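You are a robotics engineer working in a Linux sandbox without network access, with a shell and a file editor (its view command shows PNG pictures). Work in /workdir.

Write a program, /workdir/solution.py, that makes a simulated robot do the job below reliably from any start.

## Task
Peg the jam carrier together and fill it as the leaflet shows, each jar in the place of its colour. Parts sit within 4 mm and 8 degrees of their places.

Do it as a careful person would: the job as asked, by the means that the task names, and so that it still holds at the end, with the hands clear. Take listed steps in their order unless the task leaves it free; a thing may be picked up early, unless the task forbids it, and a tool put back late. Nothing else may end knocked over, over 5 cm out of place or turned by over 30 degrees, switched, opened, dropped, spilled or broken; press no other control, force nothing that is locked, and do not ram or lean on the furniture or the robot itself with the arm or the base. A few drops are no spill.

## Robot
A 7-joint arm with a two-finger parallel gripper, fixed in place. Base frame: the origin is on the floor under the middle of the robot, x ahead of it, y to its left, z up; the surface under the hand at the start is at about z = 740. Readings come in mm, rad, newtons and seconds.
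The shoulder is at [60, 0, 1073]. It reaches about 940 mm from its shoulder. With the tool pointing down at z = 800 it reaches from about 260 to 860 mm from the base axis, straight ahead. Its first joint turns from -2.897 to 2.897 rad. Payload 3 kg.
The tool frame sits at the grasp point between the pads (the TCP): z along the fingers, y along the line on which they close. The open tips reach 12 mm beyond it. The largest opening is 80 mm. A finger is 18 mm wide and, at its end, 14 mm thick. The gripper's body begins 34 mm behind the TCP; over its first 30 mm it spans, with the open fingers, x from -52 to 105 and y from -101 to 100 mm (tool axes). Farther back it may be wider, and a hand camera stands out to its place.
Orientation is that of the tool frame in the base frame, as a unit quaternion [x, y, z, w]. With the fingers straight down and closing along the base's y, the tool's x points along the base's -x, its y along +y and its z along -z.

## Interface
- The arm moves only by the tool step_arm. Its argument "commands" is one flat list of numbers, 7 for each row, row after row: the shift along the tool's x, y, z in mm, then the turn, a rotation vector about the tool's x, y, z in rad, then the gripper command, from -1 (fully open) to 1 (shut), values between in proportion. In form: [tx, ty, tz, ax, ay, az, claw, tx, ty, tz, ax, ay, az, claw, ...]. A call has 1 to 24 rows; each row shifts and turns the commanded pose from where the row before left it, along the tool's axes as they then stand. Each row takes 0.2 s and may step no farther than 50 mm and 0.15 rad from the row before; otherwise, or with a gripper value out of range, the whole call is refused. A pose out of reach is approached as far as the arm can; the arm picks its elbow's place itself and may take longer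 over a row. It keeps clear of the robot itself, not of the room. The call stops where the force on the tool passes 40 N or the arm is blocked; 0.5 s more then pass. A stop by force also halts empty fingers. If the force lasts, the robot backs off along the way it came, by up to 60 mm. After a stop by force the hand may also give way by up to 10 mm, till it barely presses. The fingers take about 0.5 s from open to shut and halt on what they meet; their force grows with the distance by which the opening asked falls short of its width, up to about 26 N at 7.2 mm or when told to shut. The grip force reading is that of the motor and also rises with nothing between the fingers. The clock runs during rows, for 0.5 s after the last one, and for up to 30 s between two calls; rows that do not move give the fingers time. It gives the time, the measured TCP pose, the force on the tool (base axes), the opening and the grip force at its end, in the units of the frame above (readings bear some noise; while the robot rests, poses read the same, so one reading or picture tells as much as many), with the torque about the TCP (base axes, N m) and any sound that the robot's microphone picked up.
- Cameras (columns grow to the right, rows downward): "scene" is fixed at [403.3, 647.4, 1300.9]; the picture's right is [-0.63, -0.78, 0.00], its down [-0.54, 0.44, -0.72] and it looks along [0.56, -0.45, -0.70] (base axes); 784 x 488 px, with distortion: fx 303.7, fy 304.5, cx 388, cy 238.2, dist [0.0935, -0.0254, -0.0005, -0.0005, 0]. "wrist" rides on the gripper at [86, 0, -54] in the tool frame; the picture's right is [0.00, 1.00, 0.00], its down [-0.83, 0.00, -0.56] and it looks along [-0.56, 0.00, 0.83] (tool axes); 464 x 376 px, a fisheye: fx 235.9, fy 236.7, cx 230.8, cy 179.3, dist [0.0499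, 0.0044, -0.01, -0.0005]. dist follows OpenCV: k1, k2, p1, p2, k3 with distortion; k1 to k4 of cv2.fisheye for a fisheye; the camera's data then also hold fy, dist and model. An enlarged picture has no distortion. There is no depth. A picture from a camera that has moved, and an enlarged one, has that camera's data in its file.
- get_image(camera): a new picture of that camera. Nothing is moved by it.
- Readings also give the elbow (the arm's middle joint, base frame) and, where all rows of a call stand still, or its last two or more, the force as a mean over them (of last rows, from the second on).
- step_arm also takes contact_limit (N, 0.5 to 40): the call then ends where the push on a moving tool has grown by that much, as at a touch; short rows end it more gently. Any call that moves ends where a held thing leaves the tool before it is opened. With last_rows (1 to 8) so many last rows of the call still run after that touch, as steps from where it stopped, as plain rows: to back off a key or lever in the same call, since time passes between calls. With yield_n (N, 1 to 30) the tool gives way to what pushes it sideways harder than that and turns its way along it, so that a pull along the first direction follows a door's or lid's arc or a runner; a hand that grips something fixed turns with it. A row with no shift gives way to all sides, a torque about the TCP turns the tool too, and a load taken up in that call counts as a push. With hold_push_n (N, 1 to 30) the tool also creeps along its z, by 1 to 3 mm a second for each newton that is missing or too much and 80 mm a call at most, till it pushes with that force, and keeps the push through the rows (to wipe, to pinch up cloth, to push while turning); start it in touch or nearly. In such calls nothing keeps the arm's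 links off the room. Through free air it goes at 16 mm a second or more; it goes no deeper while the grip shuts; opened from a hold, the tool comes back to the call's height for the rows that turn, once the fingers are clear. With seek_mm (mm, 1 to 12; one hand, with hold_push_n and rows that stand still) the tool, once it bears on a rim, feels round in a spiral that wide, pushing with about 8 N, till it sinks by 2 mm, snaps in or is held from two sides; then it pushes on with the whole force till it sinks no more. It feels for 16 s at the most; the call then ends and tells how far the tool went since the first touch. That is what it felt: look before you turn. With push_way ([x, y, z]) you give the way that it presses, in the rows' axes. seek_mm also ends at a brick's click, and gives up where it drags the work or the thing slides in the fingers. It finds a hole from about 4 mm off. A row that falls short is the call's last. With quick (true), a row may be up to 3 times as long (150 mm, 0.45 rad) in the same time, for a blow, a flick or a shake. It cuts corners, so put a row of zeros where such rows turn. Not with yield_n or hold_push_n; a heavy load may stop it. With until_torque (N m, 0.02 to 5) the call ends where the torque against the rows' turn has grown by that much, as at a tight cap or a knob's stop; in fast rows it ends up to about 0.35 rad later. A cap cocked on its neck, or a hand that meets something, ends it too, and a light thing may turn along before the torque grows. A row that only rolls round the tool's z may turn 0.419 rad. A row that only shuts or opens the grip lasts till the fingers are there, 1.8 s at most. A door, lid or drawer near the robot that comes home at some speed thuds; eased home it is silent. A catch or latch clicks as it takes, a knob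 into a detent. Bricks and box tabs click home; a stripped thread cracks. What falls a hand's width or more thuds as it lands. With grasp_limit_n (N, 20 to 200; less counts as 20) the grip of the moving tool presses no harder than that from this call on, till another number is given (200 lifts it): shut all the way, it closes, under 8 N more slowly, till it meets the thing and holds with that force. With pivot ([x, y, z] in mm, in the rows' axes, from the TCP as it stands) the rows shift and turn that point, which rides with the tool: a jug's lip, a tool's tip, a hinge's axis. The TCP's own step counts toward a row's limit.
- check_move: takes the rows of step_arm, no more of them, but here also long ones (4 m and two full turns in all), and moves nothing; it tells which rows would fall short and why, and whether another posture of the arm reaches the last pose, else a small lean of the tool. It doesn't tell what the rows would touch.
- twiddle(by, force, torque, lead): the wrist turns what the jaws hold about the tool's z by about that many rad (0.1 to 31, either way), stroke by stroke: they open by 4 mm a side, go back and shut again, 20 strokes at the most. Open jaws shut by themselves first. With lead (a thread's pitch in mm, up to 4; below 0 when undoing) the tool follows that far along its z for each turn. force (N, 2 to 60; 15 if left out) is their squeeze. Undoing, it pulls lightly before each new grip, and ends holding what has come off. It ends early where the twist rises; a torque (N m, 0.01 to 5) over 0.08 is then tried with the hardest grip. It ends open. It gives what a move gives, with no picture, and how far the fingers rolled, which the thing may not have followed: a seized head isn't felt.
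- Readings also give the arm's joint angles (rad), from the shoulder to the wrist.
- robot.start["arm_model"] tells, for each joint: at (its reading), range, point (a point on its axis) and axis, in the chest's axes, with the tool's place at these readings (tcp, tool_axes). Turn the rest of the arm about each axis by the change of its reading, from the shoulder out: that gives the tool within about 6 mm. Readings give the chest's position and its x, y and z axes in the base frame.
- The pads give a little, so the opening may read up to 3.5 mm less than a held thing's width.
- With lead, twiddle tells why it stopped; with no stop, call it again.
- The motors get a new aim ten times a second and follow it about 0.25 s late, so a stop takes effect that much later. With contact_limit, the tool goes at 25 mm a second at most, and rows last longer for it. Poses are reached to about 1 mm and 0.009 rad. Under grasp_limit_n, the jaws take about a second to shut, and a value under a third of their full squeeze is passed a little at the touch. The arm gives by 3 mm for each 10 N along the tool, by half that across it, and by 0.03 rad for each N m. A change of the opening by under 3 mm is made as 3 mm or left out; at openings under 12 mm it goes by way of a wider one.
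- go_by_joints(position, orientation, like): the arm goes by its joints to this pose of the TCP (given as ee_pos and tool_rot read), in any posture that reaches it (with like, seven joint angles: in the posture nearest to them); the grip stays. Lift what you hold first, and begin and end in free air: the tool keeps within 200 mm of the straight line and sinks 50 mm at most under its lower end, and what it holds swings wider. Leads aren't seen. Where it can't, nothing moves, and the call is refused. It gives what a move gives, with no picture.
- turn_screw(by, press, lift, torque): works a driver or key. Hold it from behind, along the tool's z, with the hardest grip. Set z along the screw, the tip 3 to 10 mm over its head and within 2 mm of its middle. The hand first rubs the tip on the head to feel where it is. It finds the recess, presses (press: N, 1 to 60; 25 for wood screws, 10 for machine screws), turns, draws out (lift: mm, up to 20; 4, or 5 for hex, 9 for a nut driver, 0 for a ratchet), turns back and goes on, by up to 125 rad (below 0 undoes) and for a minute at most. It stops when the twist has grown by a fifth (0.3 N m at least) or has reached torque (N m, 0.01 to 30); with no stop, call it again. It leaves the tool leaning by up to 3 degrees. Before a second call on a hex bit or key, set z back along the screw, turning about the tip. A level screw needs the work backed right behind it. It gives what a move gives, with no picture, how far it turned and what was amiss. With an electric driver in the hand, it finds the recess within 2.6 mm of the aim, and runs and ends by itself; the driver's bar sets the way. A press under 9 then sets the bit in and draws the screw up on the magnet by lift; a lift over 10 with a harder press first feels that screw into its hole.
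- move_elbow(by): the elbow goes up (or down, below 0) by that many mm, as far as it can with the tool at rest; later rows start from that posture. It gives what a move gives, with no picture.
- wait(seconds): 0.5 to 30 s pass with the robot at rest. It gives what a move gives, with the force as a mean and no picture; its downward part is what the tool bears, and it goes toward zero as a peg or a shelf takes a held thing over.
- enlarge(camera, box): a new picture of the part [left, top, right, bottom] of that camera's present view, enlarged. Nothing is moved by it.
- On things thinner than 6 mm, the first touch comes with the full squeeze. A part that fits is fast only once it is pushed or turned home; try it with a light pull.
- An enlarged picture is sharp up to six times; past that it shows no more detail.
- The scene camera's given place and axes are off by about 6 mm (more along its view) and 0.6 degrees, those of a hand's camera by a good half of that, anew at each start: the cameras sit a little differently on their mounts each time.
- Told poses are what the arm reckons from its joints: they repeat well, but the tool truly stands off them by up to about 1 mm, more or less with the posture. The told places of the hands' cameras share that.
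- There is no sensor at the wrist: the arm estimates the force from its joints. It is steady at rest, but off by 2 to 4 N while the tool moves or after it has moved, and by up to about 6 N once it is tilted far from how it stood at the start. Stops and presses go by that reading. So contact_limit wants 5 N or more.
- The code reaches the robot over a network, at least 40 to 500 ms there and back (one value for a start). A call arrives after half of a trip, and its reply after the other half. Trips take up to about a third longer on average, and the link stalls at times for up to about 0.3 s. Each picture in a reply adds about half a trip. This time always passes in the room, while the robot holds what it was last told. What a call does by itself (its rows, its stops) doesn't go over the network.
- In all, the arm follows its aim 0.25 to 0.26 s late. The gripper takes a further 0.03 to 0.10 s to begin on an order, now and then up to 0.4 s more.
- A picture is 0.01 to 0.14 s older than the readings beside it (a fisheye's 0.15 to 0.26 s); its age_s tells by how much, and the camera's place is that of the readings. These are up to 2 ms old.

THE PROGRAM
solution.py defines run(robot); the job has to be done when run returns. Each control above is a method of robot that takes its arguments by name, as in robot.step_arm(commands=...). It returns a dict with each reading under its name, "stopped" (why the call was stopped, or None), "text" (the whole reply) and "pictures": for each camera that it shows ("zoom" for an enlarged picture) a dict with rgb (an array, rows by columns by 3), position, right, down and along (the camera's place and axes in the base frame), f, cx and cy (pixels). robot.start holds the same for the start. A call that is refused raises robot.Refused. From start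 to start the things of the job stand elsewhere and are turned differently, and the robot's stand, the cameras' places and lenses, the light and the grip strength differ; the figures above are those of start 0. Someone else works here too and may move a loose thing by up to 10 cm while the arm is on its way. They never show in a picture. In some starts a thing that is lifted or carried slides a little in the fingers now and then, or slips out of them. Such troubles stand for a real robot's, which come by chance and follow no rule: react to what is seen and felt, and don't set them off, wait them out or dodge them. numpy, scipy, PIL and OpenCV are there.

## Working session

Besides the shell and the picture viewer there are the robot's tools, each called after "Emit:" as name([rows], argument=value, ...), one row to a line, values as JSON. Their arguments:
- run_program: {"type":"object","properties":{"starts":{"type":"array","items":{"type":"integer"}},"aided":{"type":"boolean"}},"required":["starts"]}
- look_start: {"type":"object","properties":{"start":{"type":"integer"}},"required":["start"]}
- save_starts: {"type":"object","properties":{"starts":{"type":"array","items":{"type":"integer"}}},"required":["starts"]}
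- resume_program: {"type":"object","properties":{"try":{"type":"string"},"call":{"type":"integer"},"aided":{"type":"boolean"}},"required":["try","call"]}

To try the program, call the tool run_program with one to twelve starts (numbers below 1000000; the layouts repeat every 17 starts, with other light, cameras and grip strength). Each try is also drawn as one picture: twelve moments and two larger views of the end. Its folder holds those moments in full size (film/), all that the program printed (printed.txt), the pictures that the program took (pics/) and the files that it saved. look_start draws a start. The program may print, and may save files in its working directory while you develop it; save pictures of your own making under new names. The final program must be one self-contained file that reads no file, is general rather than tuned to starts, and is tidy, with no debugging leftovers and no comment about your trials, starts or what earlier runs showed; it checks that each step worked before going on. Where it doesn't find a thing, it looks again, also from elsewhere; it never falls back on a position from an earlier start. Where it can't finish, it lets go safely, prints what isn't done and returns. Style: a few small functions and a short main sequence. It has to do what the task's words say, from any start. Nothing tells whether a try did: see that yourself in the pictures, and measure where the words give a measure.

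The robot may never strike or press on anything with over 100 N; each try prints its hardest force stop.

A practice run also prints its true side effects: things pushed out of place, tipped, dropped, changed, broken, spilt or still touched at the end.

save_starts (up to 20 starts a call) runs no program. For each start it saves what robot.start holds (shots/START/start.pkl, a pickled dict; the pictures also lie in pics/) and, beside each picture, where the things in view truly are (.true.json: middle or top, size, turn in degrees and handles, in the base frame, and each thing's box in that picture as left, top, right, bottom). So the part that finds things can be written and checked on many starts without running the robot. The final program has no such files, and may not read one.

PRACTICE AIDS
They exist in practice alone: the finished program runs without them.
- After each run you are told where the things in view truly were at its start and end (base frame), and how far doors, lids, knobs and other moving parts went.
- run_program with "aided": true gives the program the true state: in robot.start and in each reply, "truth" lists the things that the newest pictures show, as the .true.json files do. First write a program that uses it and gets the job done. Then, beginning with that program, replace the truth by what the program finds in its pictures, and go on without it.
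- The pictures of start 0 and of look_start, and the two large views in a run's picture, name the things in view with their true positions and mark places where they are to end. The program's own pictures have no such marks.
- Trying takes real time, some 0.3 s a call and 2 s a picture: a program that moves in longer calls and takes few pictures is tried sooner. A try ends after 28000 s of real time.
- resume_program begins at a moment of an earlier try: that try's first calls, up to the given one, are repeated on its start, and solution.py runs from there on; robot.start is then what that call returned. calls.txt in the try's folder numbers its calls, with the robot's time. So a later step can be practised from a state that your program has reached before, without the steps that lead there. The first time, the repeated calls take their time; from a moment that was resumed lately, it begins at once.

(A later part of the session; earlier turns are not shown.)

```bash
cd /workdir/dev; cat p3_arm.py p4_cell.py p5_find.py
```

```text
# ---------------------------------------------------------------- the arm

FOREARM = 64.0
SWING = 2.25  # the first joint stays this side of the camera post


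class Trouble(Exception):
    """A step did not go as planned."""


def tool_pose(reading):
    return pose(reading["ee_pos"], Rotation.from_quat(reading["tool_rot"]).as_matrix())


class Kinematics:
    """The arm's joint model, to tell beforehand which poses it reaches well."""

    def __init__(self, start):
        model = start["arm_model"]
        chest = pose(start["chest position"], np.transpose(start["chest axes"]))
        self.at, self.limits = np.array(model["at"]), np.array(model["range"]).T
        self.limits[:, 0] = np.clip(self.limits[:, 0], -SWING, SWING)
        self.points, self.axes = apply(chest, model["point"]), unit(np.array(model["axis"]) @ chest[:3, :3].T)
        self.tool, self.shoulder = tool_pose(start), self.points[0]

    def forward(self, joints):
        """Tool poses for rows of joint angles, with each joint's point and axis."""
        motion, points, axes = np.tile(np.eye(4), (len(joints), 1, 1)), [], []
        for point, axis, angles in zip(self.points, self.axes, (joints - self.at).T):
            points.append(motion[:, :3, :3] @ point + motion[:, :3, 3])
            axes.append(motion[:, :3, :3] @ axis)
            hinge = np.tile(np.eye(4), (len(joints), 1, 1))
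            hinge[:, :3, :3] = Rotation.from_rotvec(angles[:, None] * axis).as_matrix()
            hinge[:, :3, 3] = point - hinge[:, :3, :3] @ point
            motion = motion @ hinge
        return motion @ self.tool, np.stack(points, 1), np.stack(axes, 1)

    def solve(self, tools, like=None):
        """Elbow-up joint angles for tool poses, and the strain of each: 0 is easy, inf is out of reach."""
        tools = np.array(tools)
        joints = np.tile([0, 0.2, 0, 2.0, 0, 1.0, 0] if like is None else like, (len(tools), 1))
        if like is None:
            joints[:, 0] = bearing((tools[:, :3, 3] - 200 * tools[:, :3, 2] - self.shoulder).T)
            twist = np.arctan2(-tools[:, 1, 0] - tools[:, 0, 1], tools[:, 1, 1] - tools[:, 0, 0])
            middle = self.limits[:, 6].mean()
            joints[:, 6] = middle + wrap(joints[:, 0] - twist - middle)
        for _ in range(25):
            reached, points, axes = self.forward(joints)
            error = np.hstack([(tools - reached)[:, :3, 3] / 300, Rotation.from_matrix(
                tools[:, :3, :3] @ reached[:, :3, :3].transpose(0, 2, 1)).as_rotvec()])
            columns = np.concatenate([np.cross(axes, reached[:, None, :3, 3] - points) / 300, axes], -1)
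            stiffness = np.diag([1, 1, 30, 1, 1, 1, 1]) * 0.002
            pull = columns @ error[..., None] - (0.004 * joints * np.eye(7)[2])[..., None]
            step = np.linalg.solve(columns @ columns.transpose(0, 2, 1) + stiffness, pull)[..., 0]
            joints = np.clip(joints + np.clip(step, -0.4, 0.4), *self.limits)
        room = np.minimum(joints - self.limits[0], self.limits[1] - joints)
        room[:, 3] = np.minimum(room[:, 3] + 0.06, joints[:, 3] - 0.5)
        strain = (np.clip(1 - room / 0.45, 0, 1) ** 2).sum(1) + 0.1 * joints[:, 4] ** 2
        return joints, np.where((norm(error, axis=1) < 0.006) & (room.min(1) > 0.08), strain, np.inf)

    def forearm(self, joints):
        """Centres of balls, FOREARM in radius, that hold the wrist and the forearm."""
        _, points, axes = self.forward(joints)
        wrist, across, back = points[:, 5], axes[:, 5], unit(points[:, 3] - points[:, 5])
        return np.stack([wrist + side * across + along * back
                         for side, along in product((-60, 0, 60), (0, 80, 170, 260))], 1)


class Arm:
    """Moves the tool along straight lines, keeps track of its aim and takes wrist pictures."""

    def __init__(self, robot):
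        self.robot, self.reading = robot, robot.start
        self.kinematics = Kinematics(robot.start)
        self.aim, self.opening = self.tool, 80.0
        self.lens = robot.start["pictures"]["wrist"]
        self.frame = np.array(self.lens["rgb"].shape[1::-1])
        self.camera = inv(self.tool) @ told_pose(self.lens)
        self.mount = SimpleNamespace(pose=pose())

    @property
    def tool(self):
        return tool_pose(self.reading)

    @property
    def width(self):
        return self.reading["grip_width"]

    @property
    def joints(self):
        return np.array(self.reading["joint angles"])

    def follow(self, poses, pace=30.0, swing=0.12, **options):
        """Runs through poses, at most so many mm and rad a row; returns why it stopped, or None."""
        rows, here, claw = [], self.aim, 1 - self.opening / 40
        for goal in poses:
            count = int(max(norm((goal - here)[:3, 3]) / pace, norm(rotvec(inv(here) @ goal)) / swing)) + 1
            for way in [blend(here, goal, (k + 1) / count) for k in range(count)]:
                step, here = inv(here) @ way, way
                rows.append((way, [*step[:3, 3], *rotvec(step), claw]))
        for first in range(0, len(rows), 24):
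            batch = rows[first:first + 24]
            self.reading = self.robot.step_arm(commands=[float(n) for _, row in batch for n in row], **options)
            self.aim = batch[-1][0]
            if self.reading["stopped"] or norm((self.aim - self.tool)[:3, 3]) > 12:
                self.aim = self.tool
                return self.reading["stopped"] or "it fell short"
        return None

    def go(self, *poses, **options):
        stopped = self.follow(poses, **options)
        if stopped:
            raise Trouble(f"the arm stopped: {stopped}")

    def lower(self, goal):
        """Goes slowly to a pose among the things, ready to stop at a touch."""
        self.go(goal, pace=10, contact_limit=14)

    def swing(self, goal, joints):
        """Goes by the joints to a pose in free air, in stages if it is far round."""
        stages = np.linspace(self.joints, joints, int(abs(joints - self.joints)[:6].max() / 0.9) + 2)[1:]
        for tool, like in zip([*self.kinematics.forward(stages)[0][:-1], goal], stages):
            quaternion = Rotation.from_matrix(tool[:3, :3]).as_quat()
            try:
                self.reading = self.robot.go_by_joints(
                    position=tool[:3, 3].tolist(), orientation=quaternion.tolist(), like=like.tolist())
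            except self.robot.Refused:
                self.go(*self.kinematics.forward(np.linspace(self.joints, like, 10))[0][1:-1], tool)
            self.aim = self.tool if self.reading["stopped"] else tool
            if self.reading["stopped"]:
                raise Trouble(f"the arm stopped: {self.reading['stopped']}")

    def jaws(self, opening, **options):
        self.opening = float(np.clip(opening, 0, 80))
        self.follow([self.aim], **options)
        return self.width

    def rest(self):
        self.reading = self.robot.wait(seconds=0.5)
        return np.array(self.reading["wrist_force"])

    def picture(self, points=None, margin=10):
        """An enlarged wrist picture that holds the points, as far as the lens allows, or the widest one."""
        self.rest()
        local = np.array([X, Y, -X, -Y]) if points is None else apply(inv(self.tool @ self.camera), points)
        angle = np.arctan2(norm(local[:, :2], axis=1), local[:, 2])[:, None]
        pixels = unit(local[:, :2]) * angle * (1 + self.lens["dist"][0] * angle ** 2) * self.lens["f"]
        pixels += (self.lens["cx"], self.lens["cy"])
        low, high = np.clip([pixels.min(0) - margin, pixels.max(0) + margin], 2, self.frame - 2)
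        half = np.clip(max(high - low) / 2, 36, 170)
        middle = np.clip((low + high) / 2, half + 2, self.frame - half - 2)
        part = [int(n) for n in (*middle - half, *middle + half)]
        picture = self.robot.enlarge(camera="wrist", box=part)["pictures"]["zoom"]
        return View(picture, self.tool, self.width, self.mount)

    def overview(self, points):
        """An enlarged picture of the scene camera that holds the points, as far as it shows them."""
        whole = View(self.robot.start["pictures"]["scene"], self.tool, self.width)
        pixels = whole.project(points)
        part = np.clip([*pixels.min(0) - 20, *pixels.max(0) + 20], (0, 0, 40, 40), [*whole.size - 41, *whole.size - 1])
        picture = self.robot.enlarge(camera="scene", box=[int(n) for n in part])["pictures"]["zoom"]
        return View(picture, self.tool, self.width)


# ---------------------------------------------------------------- moving among the things

def gaps(shape, places, things, far=30.0):
    """For each pose of the shape and each thing: the distance between them, up to far."""
    result, backs = np.full((len(places), len(things)), far), inv(places)
    middles, low, high = places[:, :3, :3] @ shape.middle + places[:, :3, 3], *shape.bounds
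    for j, thing in enumerate(things):
        points = apply(thing.pose, thing.shape.skin)
        apart = np.maximum(points.min(0) - middles, middles - points.max(0)).max(1)
        for i in np.flatnonzero(apart < shape.radius + far):
            local = apply(backs[i], points)
            near = local[((local > low - far) & (local < high + far)).all(1)]
            if len(near):
                result[i, j] = min(far, shape.depth(near).min())
        inside = thing.shape.depth(apply(inv(thing.pose), middles)) < 0
        result[inside, j] = -far
    return result


def apart(shape, a, b):
    """How far any corner of a shape is apart between two poses."""
    return norm(apply(a, shape.corners) - apply(b, shape.corners), axis=1).max()


def above_table(shape, places):
    return (places[:, 2, :3] @ shape.corners.T).min(1) + places[:, 2, 3] - TABLE


class Cell:
    """The arm together with what is known of the things on the table."""

    def __init__(self, robot):
        self.arm = Arm(robot)
        self.things, self.seated, self.trail = [], [], []
        self.facing, self.sweeps = None, 0
        self.carrier = self.site = self.outline = None
        self.held = self.pinch = self.grip = self.origin = None
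        self.latest, self.before, self.shunned = None, None, []

    def all(self, kind):
        return [thing for thing in self.things if thing.kind is kind]

    def holds(self):
        return self.held is not None and self.arm.width > 2

    def others(self, *leave_out):
        """The things whose places are known; the carrier always counts, as it is never far off."""
        return [thing for thing in self.things if thing not in leave_out and (thing is self.carrier or not thing.lost)]

    def blockers(self, *leave_out):
        if self.held:
            self.held.pose = self.arm.tool @ inv(self.grip)
        return [(thing.shape, thing.pose) for thing in self.others(*leave_out)]

    def overhang(self, points, places):
        """For each pose: how far points that it carries reach over the outline of the safe table."""
        spots = np.array([apply(place, points)[:, :2] for place in places])
        return (spots @ self.outline[:, :2].T + self.outline[:, 2]).max((1, 2))

    def room(self, tools, joints, opening, things, far=30.0):
        """For each tool pose: how far the arm stays from each thing and, last, from the table."""
        parts = [(shape, tools @ place) for shape, place in hand_parts(pose(), opening)]
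        result = np.min([np.column_stack([gaps(*part, things, far), above_table(*part)]) for part in parts], 0)
        balls = self.arm.kinematics.forearm(joints)
        for j, thing in enumerate(things):
            if balls[..., 2].min() < apply(thing.pose, thing.shape.corners)[:, 2].max() + FOREARM + far:
                reach = KDTree(apply(thing.pose, thing.shape.skin)).query(balls, distance_upper_bound=100)[0]
                result[:, j] = np.minimum(result[:, j], reach.min(1) - FOREARM)
        result[:, -1] = np.minimum(result[:, -1], balls[..., 2].min(1) - FOREARM - TABLE - 10)
        return result

    def is_clear(self, joints, margin):
        """Whether the arm and its load pass through rows of joint angles, well over the table."""
        tools, things = self.arm.kinematics.forward(joints)[0], self.others(self.held)
        if self.held:
            places = tools @ inv(self.grip)
            if min(above_table(self.held.shape, places).min() - 55,
                   gaps(self.held.shape, places, things).min(initial=30)) < margin:
                return False
        room = self.room(tools, joints, self.arm.width, things)
        return min(room.min(), room[:, -1].min() - 55) > margin

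    def cross(self, goal):
        """Goes up, across at the lowest clear height and down to a pose; returns whether there was such a way."""
        arm, solve = self.arm, self.arm.kinematics.solve
        levels = min(arm.aim[2, 3], goal[2, 3]) + np.arange(0, 400, 20)
        starts, ends = (np.array([shift(z=max(0, level - tool[2, 3])) @ tool for level in levels])
                        for tool in (arm.aim, goal))
        (firsts, rising), (lasts, sinking) = solve(starts, arm.joints), solve(ends, solve([goal])[0][0])
        rising[starts[:, 2, 3] == arm.aim[2, 3]] = 0
        for margin, k in product((22, 10), np.flatnonzero(rising + sinking < np.inf)):
            stretch = abs(lasts[k] - firsts[k]) @ (700, 600, 400, 450, 250, 300, 200)
            if self.is_clear(np.linspace(firsts[k], lasts[k], int(stretch / 30) + 2), min(margin, 4 + stretch / 10)):
                if starts[k, 2, 3] > arm.aim[2, 3]:
                    arm.go(starts[k])
                arm.swing(ends[k], lasts[k])
                if ends[k, 2, 3] > goal[2, 3]:
                    arm.lower(goal)
                return True
        return False

    def travel(self, goal):
        """Goes to a pose in free air: directly, or by way of a high pose near the robot."""
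        arm, shoulder = self.arm, self.arm.kinematics.shoulder
        if apart(PALM, arm.aim, goal) < 15:
            return arm.lower(goal)
        detour = on_table(*shoulder[:2], bearing(goal[:3, 3] + arm.aim[:3, 3] - 2 * shoulder)) @ shift(450, 0, 380) @ DOWN
        if not (self.cross(goal) or self.cross(detour) and self.cross(goal)):
            raise Trouble("there is no clear way")

    def look_at(self, point, distance, headings=np.arange(12) * np.pi / 6, slants=(34, 20, 48), subject=None):
        """Brings the camera to face a point from a clear pose that is easy to reach."""
        arm = self.arm
        cameras = np.array([shift(*point) @ turn(Z * way) @ turn(Y * -rad(slant)) @ DOWN @ QUARTER
                            @ shift(z=-distance) for way, slant in product(headings, slants)])
        tools = cameras @ inv(arm.camera)
        joints, costs = arm.kinematics.solve(tools)
        costs += 0.4 * (np.arange(len(tools)) % len(slants)) + 0.15 * norm(joints - arm.joints, axis=1)
        costs[self.room(tools, joints, arm.width, self.others(self.held)).min(1) < 22] = np.inf
        if subject:
            points = apply(subject.pose, subject.shape.corners)
            for thing, k in product(self.others(self.held, subject), np.flatnonzero(costs < np.inf)):
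                back = inv(thing.pose)
                costs[k] += 4 * thing.shape.hides(apply(back, points), apply(back, cameras[k, :3, 3])).mean()
        if costs.min() == np.inf:
            raise Trouble("there is no place to look from")
        self.travel(tools[costs.argmin()])


# ---------------------------------------------------------------- finding things

class Chart:
    """Several pictures flattened onto level planes, to scan a stretch of table for shapes."""
    STEP = 4

    def __init__(self, views, centre, radius):
        self.views, line = views, np.arange(-radius, radius, self.STEP / 2, dtype=np.float32)
        self.grid = np.dstack([*np.meshgrid(centre[0] + line, centre[1] + line), np.zeros((len(line),) * 2)])
        self.flat = {}

    def flattened(self, height):
        """For each picture: the pixels on a level, with eight edge maps and a map of dark or changed spots."""
        if height not in self.flat:
            self.flat[height] = []
            for view in self.views:
                pixels = np.float32(view.project(self.grid + (TABLE + height) * Z))
                maps = edge_maps(view.sample(view.tones, pixels), 1)[:, ::2, ::2]
                pixels = pixels[::2, ::2].copy()
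                spots = view.sample(darkness(view) if view.changes is None else view.changes, pixels)
                if view.changes is not None:
                    maps = maps * cv2.dilate(spots, np.ones((5, 5)))
                self.flat[height].append((pixels, np.float16([*maps, cv2.GaussianBlur(spots, (0, 0), 1.0)])))
        return self.flat[height]

    def layer(self, height, masks):
        total, count = 0.1, 0.4
        for view, mask, (pixels, maps) in zip(self.views, masks, self.flattened(height)):
            free = np.float32(view.sample(mask, pixels))
            total, count = total + maps * free, count + free
        return np.pad(total / count, ((0, 0), (60, 60), (60, 60)))

    def scan(self, shape, rest, known, count):
        """Scores and poses of the likeliest places for a shape that lies so, where no known thing is."""
        points, tangents = landmarks(shape, rest)
        masks = [view.without([thing for thing in known if thing.shape is not LEAFLET]) for view in self.views]
        layers = {height: self.layer(height, masks) for height in np.unique(points[:, 2])}
        size = len(self.grid) // 2
        best, angles = np.zeros((2, size, size), np.float32)
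        for yaw in np.arange(0, 2 * np.pi, self.STEP / max(norm(points[:, :2], axis=1).max(), 0.1)):
            cells = np.round(apply(turn(Z * yaw), points) / self.STEP).astype(int) + 60
            maps = np.where(tangents.any(1), sector(apply(turn(Z * (yaw + np.pi / 2)), tangents)), 8)
            score = np.zeros_like(best)
            for (x, y, _), height, k in zip(cells, points[:, 2], maps):
                score += layers[height][k, y:y + size, x:x + size] / len(points)
            angles[score > best], best = yaw, np.maximum(best, score)
        peaks = np.argwhere((best == cv2.dilate(best, np.ones((7, 7)))) & (best > 0.3))
        found = []
        for y, x in peaks[np.argsort(-best[tuple(peaks.T)])]:
            place = on_table(*self.grid[2 * y, 2 * x, :2], angles[y, x]) @ rest
            middle = apply(place, shape.middle)
            if len(found) < count and norm(middle[:2]) < 1020 and all(
                    thing.shape.depth(apply(inv(thing.pose), middle)) > 3 for thing in known):
                found.append((best[y, x], place))
        return found


def darkness(view):
    """How much darker each brown pixel is than its surroundings (0 to 1)."""
    red, green, _ = np.log(cv2.GaussianBlur(np.float32(view.rgb), (0, 0), 0.8) + 4).transpose(2, 0, 1)
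    disc = cv2.getStructuringElement(cv2.MORPH_ELLIPSE, (25, 25))
    return np.clip(cv2.morphologyEx(green, cv2.MORPH_BLACKHAT, disc) / 0.7, 0, 1) * (red - green > 0.25)


def landmarks(shape, rest, most=100):
    """Points to scan for, with their edge's direction: level edges that show from above, or a peg's dark core."""
    if shape is PEG:
        points, tangents = apply(rest, np.outer([10, 22, 34, 46], Z)), np.zeros((4, 3))
    else:
        eye = apply(inv(rest), 1e6 * Z)
        points, tangents = shape.edges(eye)
        seen = ~shape.hides(points + 0.3 * unit(eye), eye) if shape is not JAR else points[:, 2] > 60 * rest[2, 2]
        points, tangents = apply(rest, points), tangents @ rest[:3, :3].T
        keep = np.flatnonzero(seen & (abs(tangents[:, 2]) < 0.6) & (points[:, 2] > (20 if shape is JAR else 4)))
        keep = keep[::len(keep) // most + 1]
        points, tangents = points[keep], tangents[keep]
    points[:, 2] = np.round(points[:, 2] / 6) * 6
    return points, tangents
```

```bash
cd /workdir/dev; cat p6_plan.py p7_look.py
```

```text
# ---------------------------------------------------------------- choosing grips and places

HOVER = 60.0
MARGINS = {TROUGHS: 0.5, PEGS: 5, JARS: 5, HANDLES: 5}
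Option = namedtuple("Option", "cost place in_way")
Plan = namedtuple("Plan", "cost start grip end in_way")


def lifting(place):
    return [shift(z=height) @ place for height in (HOVER, 25, 0)]


def entering(kind, seat):
    """The poses of a part on its route to a seat, and those that the hand takes as it leaves."""
    path = [blend(a, b, share) for a, b in zip(kind.route, kind.route[1:])
            for share in np.linspace(0, 1, int(norm((a - b)[:3, 3]) / 28) + 1, endpoint=False)]
    return [seat @ way for way in path] + lifting(seat)


def rate(cell, grips, paths, things, movable=()):
    """For each grip, the best of the paths: its cost, where it ends and the things in the hand's way."""
    paths, options = np.array(paths), []
    fixed = np.array([thing not in movable for thing in things] + [True])
    margins = np.array([MARGINS.get(thing.kind, 1.5) for thing in things] + [0.8])
    tools = np.array([paths @ grip.pose for grip in grips])
    joints, strains = cell.arm.kinematics.solve(tools.reshape(-1, 4, 4))
    joints, strains = joints.reshape(tools.shape[:3] + (7,)), strains.reshape(tools.shape[:3]).max(2)
    for grip, ways, postures, strain in zip(grips, tools, joints, strains):
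        best = Option(np.inf, None, [])
        for k in np.argsort(strain):
            if strain[k] < best.cost:
                spare = cell.room(ways[k], postures[k], grip.opening, things, 20.0).min(0) - margins
                in_way = [thing for thing, room in zip(things, spare) if room <= 0]
                cost = strain[k] + 1.5 * (1 - np.clip(spare[:-1], 0, 15).min(initial=15) / 15) ** 2 + 3 * len(in_way)
                if (spare[fixed] > 0).all() and cost < best.cost:
                    best = Option(cost, paths[k, -1], in_way)
        options.append(best)
    return options


def rate_lifting(cell, kind, grips, place, things, movable=()):
    """Rates grips by which a thing of a kind is taken from a pose or put there."""
    return rate(cell, grips, [lifting(place @ spin) for spin in kind.turns], things, movable)


def rate_taking(cell, thing, movable):
    return rate_lifting(cell, thing.kind, thing.kind.grips, thing.pose, cell.others(thing), movable)


def cheapest(grips, takes, puts):
    """The best plan to take a part and to put it somewhere in one and the same grip."""
    return min((Plan(grip.cost + take.cost + put.cost, take.place, grip, put.place, take.in_way + put.in_way)
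                for grip, take, put in zip(grips, takes, puts)), key=lambda plan: plan.cost)


def makeshift_grips(thing):
    """Pinches of a thing as it lies: from above or leaning, across any part of it that is narrow enough."""
    grips, axes, skin = [], thing.pose[:3, :3].T, thing.shape.skin
    for across in [unit(np.cross(Z, axes[2])), axes[2]] if thing.kind is JARS else axes:
        if abs(across[2]) > 0.7 or norm(across) < 0.5:
            continue
        along = unit(np.cross(across, Z))
        frame = inv(thing.pose) @ pose(thing.middle, np.column_stack([along, across, np.cross(along, across)]))
        low, high = (bound(apply(inv(frame), skin), axis=0) for bound in (np.min, np.max))
        floor, length = max(low[2] + 1.5, high[2] - 38), high[0] - low[0]
        for x, lean, flip in product(np.linspace(low[0], high[0], int(np.clip(length / 24, 3, 5)) * 2 + 1),
                                     (0, 20, -20, 38, -38, 55, -55), FLIPS):
            tool = frame @ low_pinch(x, floor, lean, flip)
            points = apply(inv(tool), skin)
            between = points[(abs(points[:, 0]) < 9) & (abs(points[:, 2]) < 11), 1]
            ends = [(abs(between - end) < 1.5).sum() for end in np.sort(between)[[0, -1]]] if len(between) else [0]
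            if min(ends) > 2 and np.ptp(between) < 67:
                grips.append(Grip(tool @ shift(y=(between.min() + between.max()) / 2), np.ptp(between),
                                  2 + abs(lean) / 20 + 4 * abs(x) / length + 6 / min(ends), gape=7))
    return grips


def free_spots(cell, thing, rest):
    """Poses on a few spots of open table, away from its edge and from the carrier's site, and easy to reach."""
    kind, shoulder = thing.kind, cell.arm.kinematics.shoulder[:2]
    yaws = np.arange(0, 2 * np.pi / (len(kind.turns) if rest[2, 2] > 0.5 else 1), np.pi / 8 if kind is HANDLES else np.pi / 4)
    places = np.array([on_table(*spot, bearing(spot - shoulder) + yaw) @ rest for yaw in yaws
                       for spot in (cell.site.pose[:3, 3] + slides(700, 35))[:, :2]
                       if 320 < norm(spot - shoulder) < 740])
    places = places[cell.overhang(kind.shape.corners, places) < 0]
    room = gaps(kind.shape, places, cell.others(thing) + [Thing(TROUGHS, cell.site.pose, ELBOW_ROOM)], 70.0)
    room = np.minimum(room[:, :-1].min(1), room[:, -1] + 25 * (room[:, -1] > 5))
    spots = (places @ inv(rest))[:, :2, 3]
    merit = (room + np.minimum(110, -cell.overhang(kind.shape.corners, places)) / 2.5
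             - abs(norm(spots - shoulder, axis=1) - 500) / 8 - norm(spots - thing.middle[:2], axis=1) / 20)
    for spot in cell.shunned:
        merit -= np.maximum(0, 180 - norm(spots - spot[:2], axis=1)) / 3
    chosen, taken = [], []
    for k in np.argsort(-merit):
        nearest = min((norm(spots[k] - spot) for spot in taken), default=np.inf)
        if room[k] > 14 and (nearest < 1 or nearest > 100 and len(taken) < 5):
            taken += [spots[k]] if nearest > 1 else []
            chosen.append((places[k], (merit.max() - merit[k]) / 30))
    return chosen


def plan_aside(cell, thing, grips, takes, onward=None, rests=None):
    """The first move of the best chain that takes a thing from free spot to free spot, gripping it anew each time.

    The chain ends in a usual grip; onward tells what each of these costs for what is to follow. None if there is none.
    """
    kind, things, table, firsts = thing.kind, cell.others(thing) + [cell.site], [], []
    usable = [k for k in np.argsort([grip.cost + take.cost for grip, take in zip(grips, takes)]) if takes[k].cost < np.inf]
    grips, takes = [grips[k] for k in usable[:16]], [takes[k] for k in usable[:16]]
    for rest in (rests or kind.rests) if grips else ():
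        for place, drawback in free_spots(cell, thing, rest):
            options = rate_lifting(cell, kind, [*grips, *kind.grips], place, things)
            firsts.append(cheapest(grips, takes, options))
            table.append([drawback + grip.cost + option.cost for grip, option in zip(kind.grips, options[len(grips):])])
        to_go = np.zeros(len(kind.grips)) if onward is None else np.array([put.cost for put in onward])
        for _ in range(3 if table else 0):
            from_spot = (table + to_go).min(1) + 10
            to_go = np.minimum(to_go, (table + from_spot[:, None]).min(0))
        if table and (totals := from_spot + [plan.cost for plan in firsts]).min() < np.inf:
            return firsts[totals.argmin()]
    return None


def choose_site(cell):
    """Where to build: at the trough, or as near as gives the arm reach and room at both ends."""
    start, shoulder = cell.carrier.pose, cell.arm.kinematics.shoulder[:2]
    places = np.array([start] + [on_table(*spot, bearing(spot - shoulder) + rad(yaw - 90)) for yaw in (-14, -7, 0, 7, 14)
                                 for spot in (start[:3, 3] + slides(220, 20))[:, :2]])
    spots = places[:, :2, 3] - shoulder
    askew = abs(wrap(bearing(places[:, :2, 0].T) + np.pi / 2 - bearing(spots.T)))
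    off = abs(norm(spots, axis=1) - 520)
    costs = 2.0 * (np.arange(len(places)) > 0) + norm((places - start)[:, :2, 3], axis=1) / 200 + askew + off / 150
    good = (askew < rad(24)) & (off < 125) & (cell.overhang(FOOTING.corners, places) < 0)
    places, costs, things = places[good], costs[good], cell.others(cell.carrier)
    loose = np.array([thing.kind in LOOSE for thing in things])
    footing, elbow = (gaps(shape, places, things, 10.0) for shape in (FOOTING, ELBOW_ROOM))
    costs += (footing[:, loose] < 6).sum(1) + 0.4 * (elbow[:, loose] < 4).sum(1)
    costs[np.minimum(footing[:, ~loose] - 4, elbow[:, ~loose]).min(1) <= 0] = np.inf
    if costs.min(initial=np.inf) == np.inf:
        raise Trouble("there is no room to build the carrier")
    return Thing(TROUGHS, places[costs.argmin()], FINISHED)


def obstructs(cell, thing):
    """Whether a loose thing stands on the site, or so near it that it could not be taken later."""
    if gaps(FOOTING, cell.site.pose[None], [thing])[0, 0] < 6:
        return True
    return norm(thing.middle - cell.site.middle) < 330 and \
        min(take.cost for take in rate_lifting(cell, thing.kind, thing.kind.grips, thing.pose, [cell.site])) == np.inf


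# ---------------------------------------------------------------- keeping track of things

SURE, LIKELY = 0.55, 0.4
FIRM = (0.3, 0.3, 0.3, 0.003, 0.003, 0.003)
SANK = (3, 0.4, 3, 0.005, 0.005, 0.005)
SLID = (3, 0.4, 3, 0.005, 0.1, 0.005)
ASKEW = (10, 10, 10, 0.2, 0.2, 0.2)


def refit(shape, place, views, blockers, guesses, moves, step, spreads=(STANDING, STANDING), frame=None, lead=0.08):
    """Fits a shape where it is expected and where a search puts it; the farther off, the better it has to do."""
    def merit(found):
        return found[1] - apart(shape, place, found[0]) / 300

    stay = fit(shape, place, views, blockers, spreads[0], frame)
    if stay[1] + lead > 0.97:
        return stay
    starts = search(shape, guesses, views, moves, step, blockers)[:2] + [place] * (spreads[0] is not spreads[1])
    jump = max((fit(shape, start, views, blockers, spreads[1], frame) for start in starts), key=merit)
    return jump if jump[1] > SURE and merit(jump) > merit(stay) + lead else stay


def refit_standing(shape, place, views, blockers, radius=10):
    """Fits a shape that stands near a pose; a peg on the table may face any way."""
    step = radius / 7
    angles = [0] if shape is JAR else np.arange(-5, 6) * 1.4 * step / shape.radius
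    if shape is PEG and place[2, 3] < TABLE + 1:
        angles = rad(np.arange(0, 180, 12))
    return refit(shape, place, views, blockers, yawed(place, angles), slides(radius, step), step)


def confirm(cell, thing, views, radius=10):
    """Corrects a standing thing's pose from pictures; returns whether they show it."""
    place, score = refit_standing(thing.shape, thing.pose, views, cell.blockers(thing), radius)
    if score > SURE:
        thing.pose = place
    return score > SURE


def refit_seated(kind, home, views, blockers):
    """Fits a part at its seat, free to lie off it where it has play."""
    moves = np.array(list(product(*[np.arange(-(play // 1.3), play // 1.3 + 1) * 1.3 for play in kind.play])))
    spread = (*kind.play / 2, 1e-5, 1e-5, 1e-5)
    return refit(kind.shape, home, views, blockers, [home], moves @ home[:3, :3].T, 1.3, (spread, spread), home)


def detect(cell, chart, kind, count, shape=None):
    """Up to so many poses of upright things of a kind that the chart shows and that are not yet known."""
    shape, known, tries, found = shape or kind.shape, cell.others(), [], []
    for merit, place in chart.scan(shape, pose(), known, 2 * count + 4) if count else ():
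        if views := [view for view in chart.views if view.shows(apply(place, shape.corners[::3])).any()]:
            place, score = refit_standing(shape, place, views, cell.blockers())
            tries.append((merit * score, place))
    for score, place in sorted(tries, key=lambda entry: -entry[0]):
        if score > 0.36 and len(found) < count and gaps(shape, place[None], known).min(initial=0) > -4:
            found.append(place)
            known.append(Thing(kind, place, shape))
    return found


def lid_colour(cell, jar, views):
    """Names an upright jar by the hue of its lid's coloured checks; keeps its name if the lid does not show."""
    points = apply(jar.pose, slides(18, 2) + 66 * Z)
    pixels = np.concatenate([view.sample(view.rgb, view.project(points))[view.shows(points, cell.blockers(jar))]
                             for view in views])
    if len(pixels) < 100 or jar.pose[2, 2] < 0.9:
        return jar.colour
    red, green, blue = pixels[pixels.min(1) <= np.median(pixels.min(1))].mean(0)
    hue = np.degrees(np.arctan2(np.sqrt(3) * (green - blue), 2 * red - green - blue))
    return "orange" if hue > 16.5 else "red" if hue > -20 else "purple"


def blue_bearing(cell):
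    """The bearing of the blue end boards, from the scene camera's first picture, or None."""
    picture = cell.arm.robot.start["pictures"]["scene"]
    hue, saturation, value = cv2.split(cv2.cvtColor(cv2.GaussianBlur(picture["rgb"], (0, 0), 1), cv2.COLOR_RGB2HSV))
    pixels = np.argwhere((hue > 85) & (hue < 115) & (saturation > 50) & (value > 25))[:, ::-1]
    points = View(picture, cell.arm.tool, 0).at_height(pixels, 80)
    points = points[abs(norm(points[:, :2], axis=1) - 600) < 350]
    return bearing(np.median(points, 0) - cell.arm.kinematics.shoulder) if len(points) > 40 else None


def sweep(cell):
    """Takes pictures over the whole table, from other places each time."""
    arm, views = cell.arm, []
    out, slant, offset = ((385, 28, 0), (560, 14, 12), (470, 24, -8))[cell.sweeps % 3]
    ways = np.arange(-110, 111, 24) if cell.facing is None else np.degrees(cell.facing) + offset + np.arange(-48, 49, 24)
    ways = rad(np.clip(ways, -110, 110))
    cell.sweeps += 1
    for way in ways if arm.joints[0] < ways.mean() else ways[::-1]:
        camera = on_table(*arm.kinematics.shoulder[:2], way) @ shift(out, 0, 420) @ turn(Y * -rad(slant)) @ DOWN @ QUARTER
        with suppress(Trouble):
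            cell.travel(camera @ inv(arm.camera))
            views.append(arm.picture())
    return views


def chart_of(views):
    centres = np.array([view.at_height(view.centre, 0) for view in views])
    return Chart(views, (centres.min(0) + centres.max(0)) / 2, 760)


def find_trough(cell, views):
    """Finds the trough, and by it roughly how the wrist camera sits; returns whether it is there."""
    for _, place in chart_of(views).scan(TROUGH, pose(), [], 2):
        cell.arm.mount.pose = pose()
        showing = [view for view in views if view.shows(apply(place, TROUGH.corners)).mean() > 0.7]
        if showing:
            place, score = fit(TROUGH, calibrate(cell.arm.mount, TROUGH, place, showing), showing)
            toward_purple = heading(bearing(place[:3, 3] - cell.arm.kinematics.shoulder) - rad(135))
            cell.carrier = Thing(TROUGHS, place @ ENDS[int(place[:3, 0] @ toward_purple < 0)])
            if score > SURE:
                return True
    return False


def find_fixtures(cell, views):
    """Finds the trough, the rack with its parts and the leaflet; returns whether all are there."""
    cell.things, shoulder = [], cell.arm.kinematics.shoulder
    if not find_trough(cell, views):
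        return False
    cell.things = [cell.carrier]
    racks = detect(cell, chart_of(views), RACKS, 1, FULL_RACK)
    guesses = [on_table(*cell.carrier.middle[:2], bearing(cell.carrier.middle - shoulder) - np.pi / 2)
               @ shift(x, y) @ turn(Z * rad(yaw)) for x in (-200, 0, 200) for y in (120, 280) for yaw in range(-40, 41, 2)]
    leaflet = search(LEAFLET, guesses, views, slides(130, 7), 7, most=100)[0]
    leaflet, score = fit(LEAFLET, leaflet, views, reaches=(8, 6, 4, 3, 2))
    for rack in racks:
        cell.things += [Thing(RACKS, rack), *[Thing(kind, rack @ slot) for kind, slot in RACKED], Thing(LEAFLETS, leaflet)]
        cell.facing = bearing(apply(rack, (-62, 0, 0)) - shoulder) - rad(38)
    return bool(racks) and score > 0.4


def calibrate_camera(cell):
    """Looks at the trough from four sides, to learn how the wrist camera sits."""
    trough, views = cell.carrier, []
    way = bearing(trough.middle - cell.arm.kinematics.shoulder)
    for side, distance, slant in ((0, 380, 20), (1.6, 330, 34), (-1.6, 330, 34), (0, 260, 10)):
        cell.look_at(trough.middle, distance, way + side * np.array([1, 0.7]), (slant, slant - 10, slant + 10))
        views.append(cell.arm.picture(apply(trough.pose, TROUGH.corners)))
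    trough.pose = calibrate(cell.arm.mount, TROUGH, trough.pose, views)


def table_outline(cell, views):
    """The lines round what is safe to stand on: the table short of its edges, or at least what stands on it."""
    guesses = [cell.all(RACKS)[0].pose @ turn(Z * yaw) @ shift(330, 200) for yaw in rad(np.arange(-15, 16, 0.75))]
    table = search(TABLETOP, guesses, views, slides(130, 8), 8, cell.blockers(), 100)[0]
    table, score = fit(TABLETOP, table, views, cell.blockers(), reaches=(12, 8, 6, 4, 3))
    corners = [apply(thing.pose, thing.shape.corners) for thing in cell.others()]
    corners += [apply(table, TABLETOP.corners - 35 * np.sign(TABLETOP.corners))] if score > 0.4 else []
    return ConvexHull(np.concatenate(corners)[:, :2]).equations


def survey(cell):
    """Finds everything on the table; pegs that are hidden for now are marked as lost."""
    blue, views = blue_bearing(cell), []
    cell.facing = None if blue is None else blue - rad(38)
    while not find_fixtures(cell, views := views + sweep(cell)):
        if cell.sweeps == 3:
            raise Trouble("I cannot find the trough, the rack and the leaflet")
        cell.facing = None if cell.sweeps == 2 else cell.facing
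    calibrate_camera(cell)
    for thing in cell.others(cell.carrier):
        confirm(cell, thing, views)
    while True:
        chart = chart_of(views)
        for kind, count in ((BLOCKS, 1), (JARS, 6), (HANDLES, 1), (PEGS, 6)):
            cell.things += [Thing(kind, place) for place in detect(cell, chart, kind, count - len(cell.all(kind)))]
        if len(cell.all(JARS)) == 6 and cell.all(HANDLES) and (len(cell.all(PEGS)) == 6 or cell.sweeps > 1):
            break
        if cell.sweeps > 3:
            raise Trouble("I cannot find all the jars and the handle")
        views = views[-5:] + sweep(cell)
    for jar in cell.all(JARS):
        jar.colour = lid_colour(cell, jar, views)
    cell.outline = table_outline(cell, views)
    for _ in range(6 - len(cell.all(PEGS))):
        cell.things.append(Thing(PEGS, cell.all(RACKS)[0].pose))
        cell.things[-1].lost = True


def look_around(cell, point, distance, ways, slants, show=None):
    """Pictures of a point from several bearings, as far as the arm gets there."""
    views = []
    for way in ways:
        with suppress(Trouble):
            cell.look_at(point, distance, way + np.array([0, 0.4, -0.4]), slants)
            views.append(cell.arm.picture(show))
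    return views


def settle(shape, guess, views, blockers):
    """The best fit, with its score, of a thing that lies about as guessed: level or askew."""
    place, score = refit_standing(shape, guess, views, blockers, 20)
    askew, better = fit(shape, place, views, blockers, ASKEW, pose(apply(place, shape.middle)), (8, 6, 4, 3, 2, 1))
    return (askew, better - 0.08) if better - 0.08 > score and above_table(shape, askew[None])[0] > -2 else (place, score)


def supports(cell):
    return cell.all(RACKS) + cell.all(BLOCKS)


def may_lie(cell, thing, place):
    """Whether a thing can be at a pose: over the table and in nothing else, though it may be in its rack."""
    solid = [other for other in cell.others(thing) if thing.kind in LOOSE or other.kind is not RACKS]
    return gaps(thing.shape, place[None], solid).min() > -2.5 and cell.overhang([thing.shape.middle], place[None]) < 45


def likely_places(cell, thing, chart):
    """Where a chart may show a lost thing, the likeliest first: upright or lying, on the table or on something."""
    shape, tall, under = thing.shape, cell.others(thing, *supports(cell)), supports(cell)
    guesses, found = [(0.6, thing.pose)], []
    for rest, level in product(thing.kind.rests, (0,) if thing is cell.carrier else (0, 16, 25)):
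        known = cell.others(thing) if thing.kind in LOOSE and not level else tall
        if chart.views[0].changes is not None:
            known, under = [], cell.others(thing)
        guesses += [(merit, place) for merit, place in chart.scan(shape, shift(z=level) @ rest, known, 4)
                    if not level or abs(gaps(shape, place[None], under).min()) < 5]
    blockers = [(other.shape, other.pose) for other in tall]
    for merit, guess in guesses:
        if views := [view for view in chart.views if view.shows(apply(guess, shape.corners), blockers).mean() > 0.4]:
            place, score = settle(shape, guess, views, blockers)
            if score > 0.25 and may_lie(cell, thing, place):
                found.append((merit * score, place))
    return [place for _, place in sorted(found, key=lambda entry: -entry[0])]


def examine(cell, thing, places):
    """Looks closely at where a lost thing may lie, perhaps end for end or rolled over; returns whether it does."""
    shape, middle = thing.shape, apply(places[0], thing.shape.middle)
    ways = bearing(middle - cell.arm.kinematics.shoulder) + np.array([0, 1.1, -1.1])
    views = look_around(cell, middle, 240 + 0.7 * shape.radius, ways, (30, 18, 42),
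                        middle + (shape.radius + 25) * np.vstack([np.eye(3), -np.eye(3)]))
    guesses = []
    for place in places:
        centre = pose(apply(place, shape.middle))
        guesses += [centre @ end @ inv(centre) @ place @ roll for end in ENDS for roll in spins(4)[:1 + (shape is PEG)]]
    fits = [settle(shape, guess, views, cell.blockers(thing)) for guess in guesses if views]
    for place, score in sorted(fits, key=lambda entry: -entry[1]):
        if score > (LIKELY if thing is cell.carrier else SURE) and may_lie(cell, thing, place):
            thing.pose, thing.lost = place, False
            break
    return not thing.lost


def remember(cell, thing):
    """Keeps pictures of the table round a thing that is about to be taken, to tell where it went if it slips."""
    arm = cell.arm
    points = np.concatenate([spot + slides(220, 110) for spot in (thing.middle, cell.carrier.middle)])
    cell.before = SimpleNamespace(thing=thing, tool=arm.aim, joints=arm.joints, opening=arm.opening, points=points,
                                  views=[arm.picture(), arm.overview(points)])


def charts(cell, thing):
    """Charts in which to search for a lost thing: of what has changed, of its surroundings, of the whole table."""
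    arm, before, spot = cell.arm, cell.before, np.append(thing.middle[:2], TABLE)
    if before and before.thing is thing:
        with suppress(Trouble):
            arm.jaws(before.opening)
            cell.travel(before.tool)
            arm.swing(before.tool, before.joints)
            for view, earlier, radius in zip([arm.picture(), arm.overview(before.points)], before.views, (300, 520)):
                view.compare(earlier)
                yield Chart([view], spot, radius)
    ways = bearing(spot - arm.kinematics.shoulder) + np.array([0, 1.3, -1.3])
    if views := look_around(cell, spot, 300 + thing.shape.radius / 2, ways, (25, 15, 38)):
        yield Chart(views, spot, 260)
    if views := sweep(cell):
        yield chart_of(views)


def refind(cell, thing):
    """Searches for a lost thing and returns it."""
    tried = []
    for chart in charts(cell, thing):
        places = likely_places(cell, thing, chart)
        for _ in range(2):
            places = [place for place in places if all(
                apart(thing.shape, place @ spin, other) > 10 for other in tried for spin in thing.kind.turns)]
            near = [place for place in places if norm(apply(place - places[0], thing.shape.middle)) < 35][:4]
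            tried += near
            if near and examine(cell, thing, near):
                return thing
    raise Trouble(f"I cannot find the {thing.kind.name}")


def locate(cell, thing):
    """Takes a close look at a thing, searches for it if it is not where it was, and returns it."""
    searched = thing.lost and refind(cell, thing)
    slants = (45, 35, 25) if thing.kind is PEGS else (30, 18, 42)
    cell.look_at(thing.middle, 250 + 0.6 * thing.shape.radius, slants=slants, subject=thing)
    views = [cell.arm.picture(apply(thing.pose, thing.shape.corners), 22)]
    if not searched and not confirm(cell, thing, views):
        thing.lost = True
        return locate(cell, thing)
    if thing.kind is JARS and thing.colour != (colour := lid_colour(cell, thing, views)):
        thing.colour = colour
        raise Trouble(f"that jar turns out to be {colour}")
    return thing


def watch_hand(cell, view, path=None):
    """Corrects the grip for how the held part sits, and returns how well it shows.

    In free air, with a path ahead, it more readily takes the part to have slid, and makes sure that the hand
    can still follow that path. At the carrier, too little of a peg shows to tell a slide.
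    """
    part, tool = cell.held, view.tool
    if not cell.holds():
        raise Trouble(f"the {part.kind.name} has slipped out of the fingers")
    place, step = tool @ inv(cell.grip), 2.5 / norm(part.shape.corners - cell.grip[:3, 3], axis=1).max()
    plumb = part.kind is JARS and place[2, 2] > 0.95
    guesses = [tool @ turn(Y * angle) @ inv(cell.grip) for angle in ([0] if plumb else np.arange(-0.35, 0.35, step))]
    lead = {PEGS: (0.2, 1), JARS: (0.17, 0.25)}.get(part.kind, (0.07, 0.19))[path is None]
    place, score = refit(part.shape, place, [view], cell.blockers(part), guesses,
                         slides(28, 1.3, tool[:3, 0], tool[:3, 2]), 1.3, (FIRM, SANK if plumb else SLID), tool, lead)
    if score > SURE:
        part.pose, cell.grip = place, inv(place) @ tool
    slide = inv(cell.pinch.pose) @ cell.grip
    if path and (norm(slide[:3, 3]) > 4.5 or norm(rotvec(slide)) > 0.1):
        cell.pinch = cell.pinch._replace(pose=cell.grip)
        if rate(cell, [cell.pinch], [path], cell.others(part))[0].cost == np.inf:
            raise Trouble(f"the {part.kind.name} has slid in the fingers")
    return score


def watch(cell, path=None):
    """Measures the held part and the carrier in one picture, and returns that picture."""
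    carrier, arm = cell.carrier, cell.arm
    points = [apply(carrier.pose, carrier.shape.corners), [arm.tool[:3, 3]]]
    if cell.held:
        points.append(apply(arm.tool @ inv(cell.grip), cell.held.shape.corners))
    view = arm.picture(np.concatenate(points), 20)
    if cell.held and watch_hand(cell, view, path) < LIKELY and path:
        raise Trouble(f"I cannot see how the {cell.held.kind.name} sits in the fingers")
    place, score = refit_standing(carrier.shape, carrier.pose, [view], cell.blockers(carrier))
    if score < 0.7:
        place, score = refit_standing(carrier.shape, place, [view], cell.blockers(carrier), 30)
    if score < LIKELY:
        carrier.lost = True
        raise Trouble("the carrier is not where it was")
    carrier.pose = place
    return view
```

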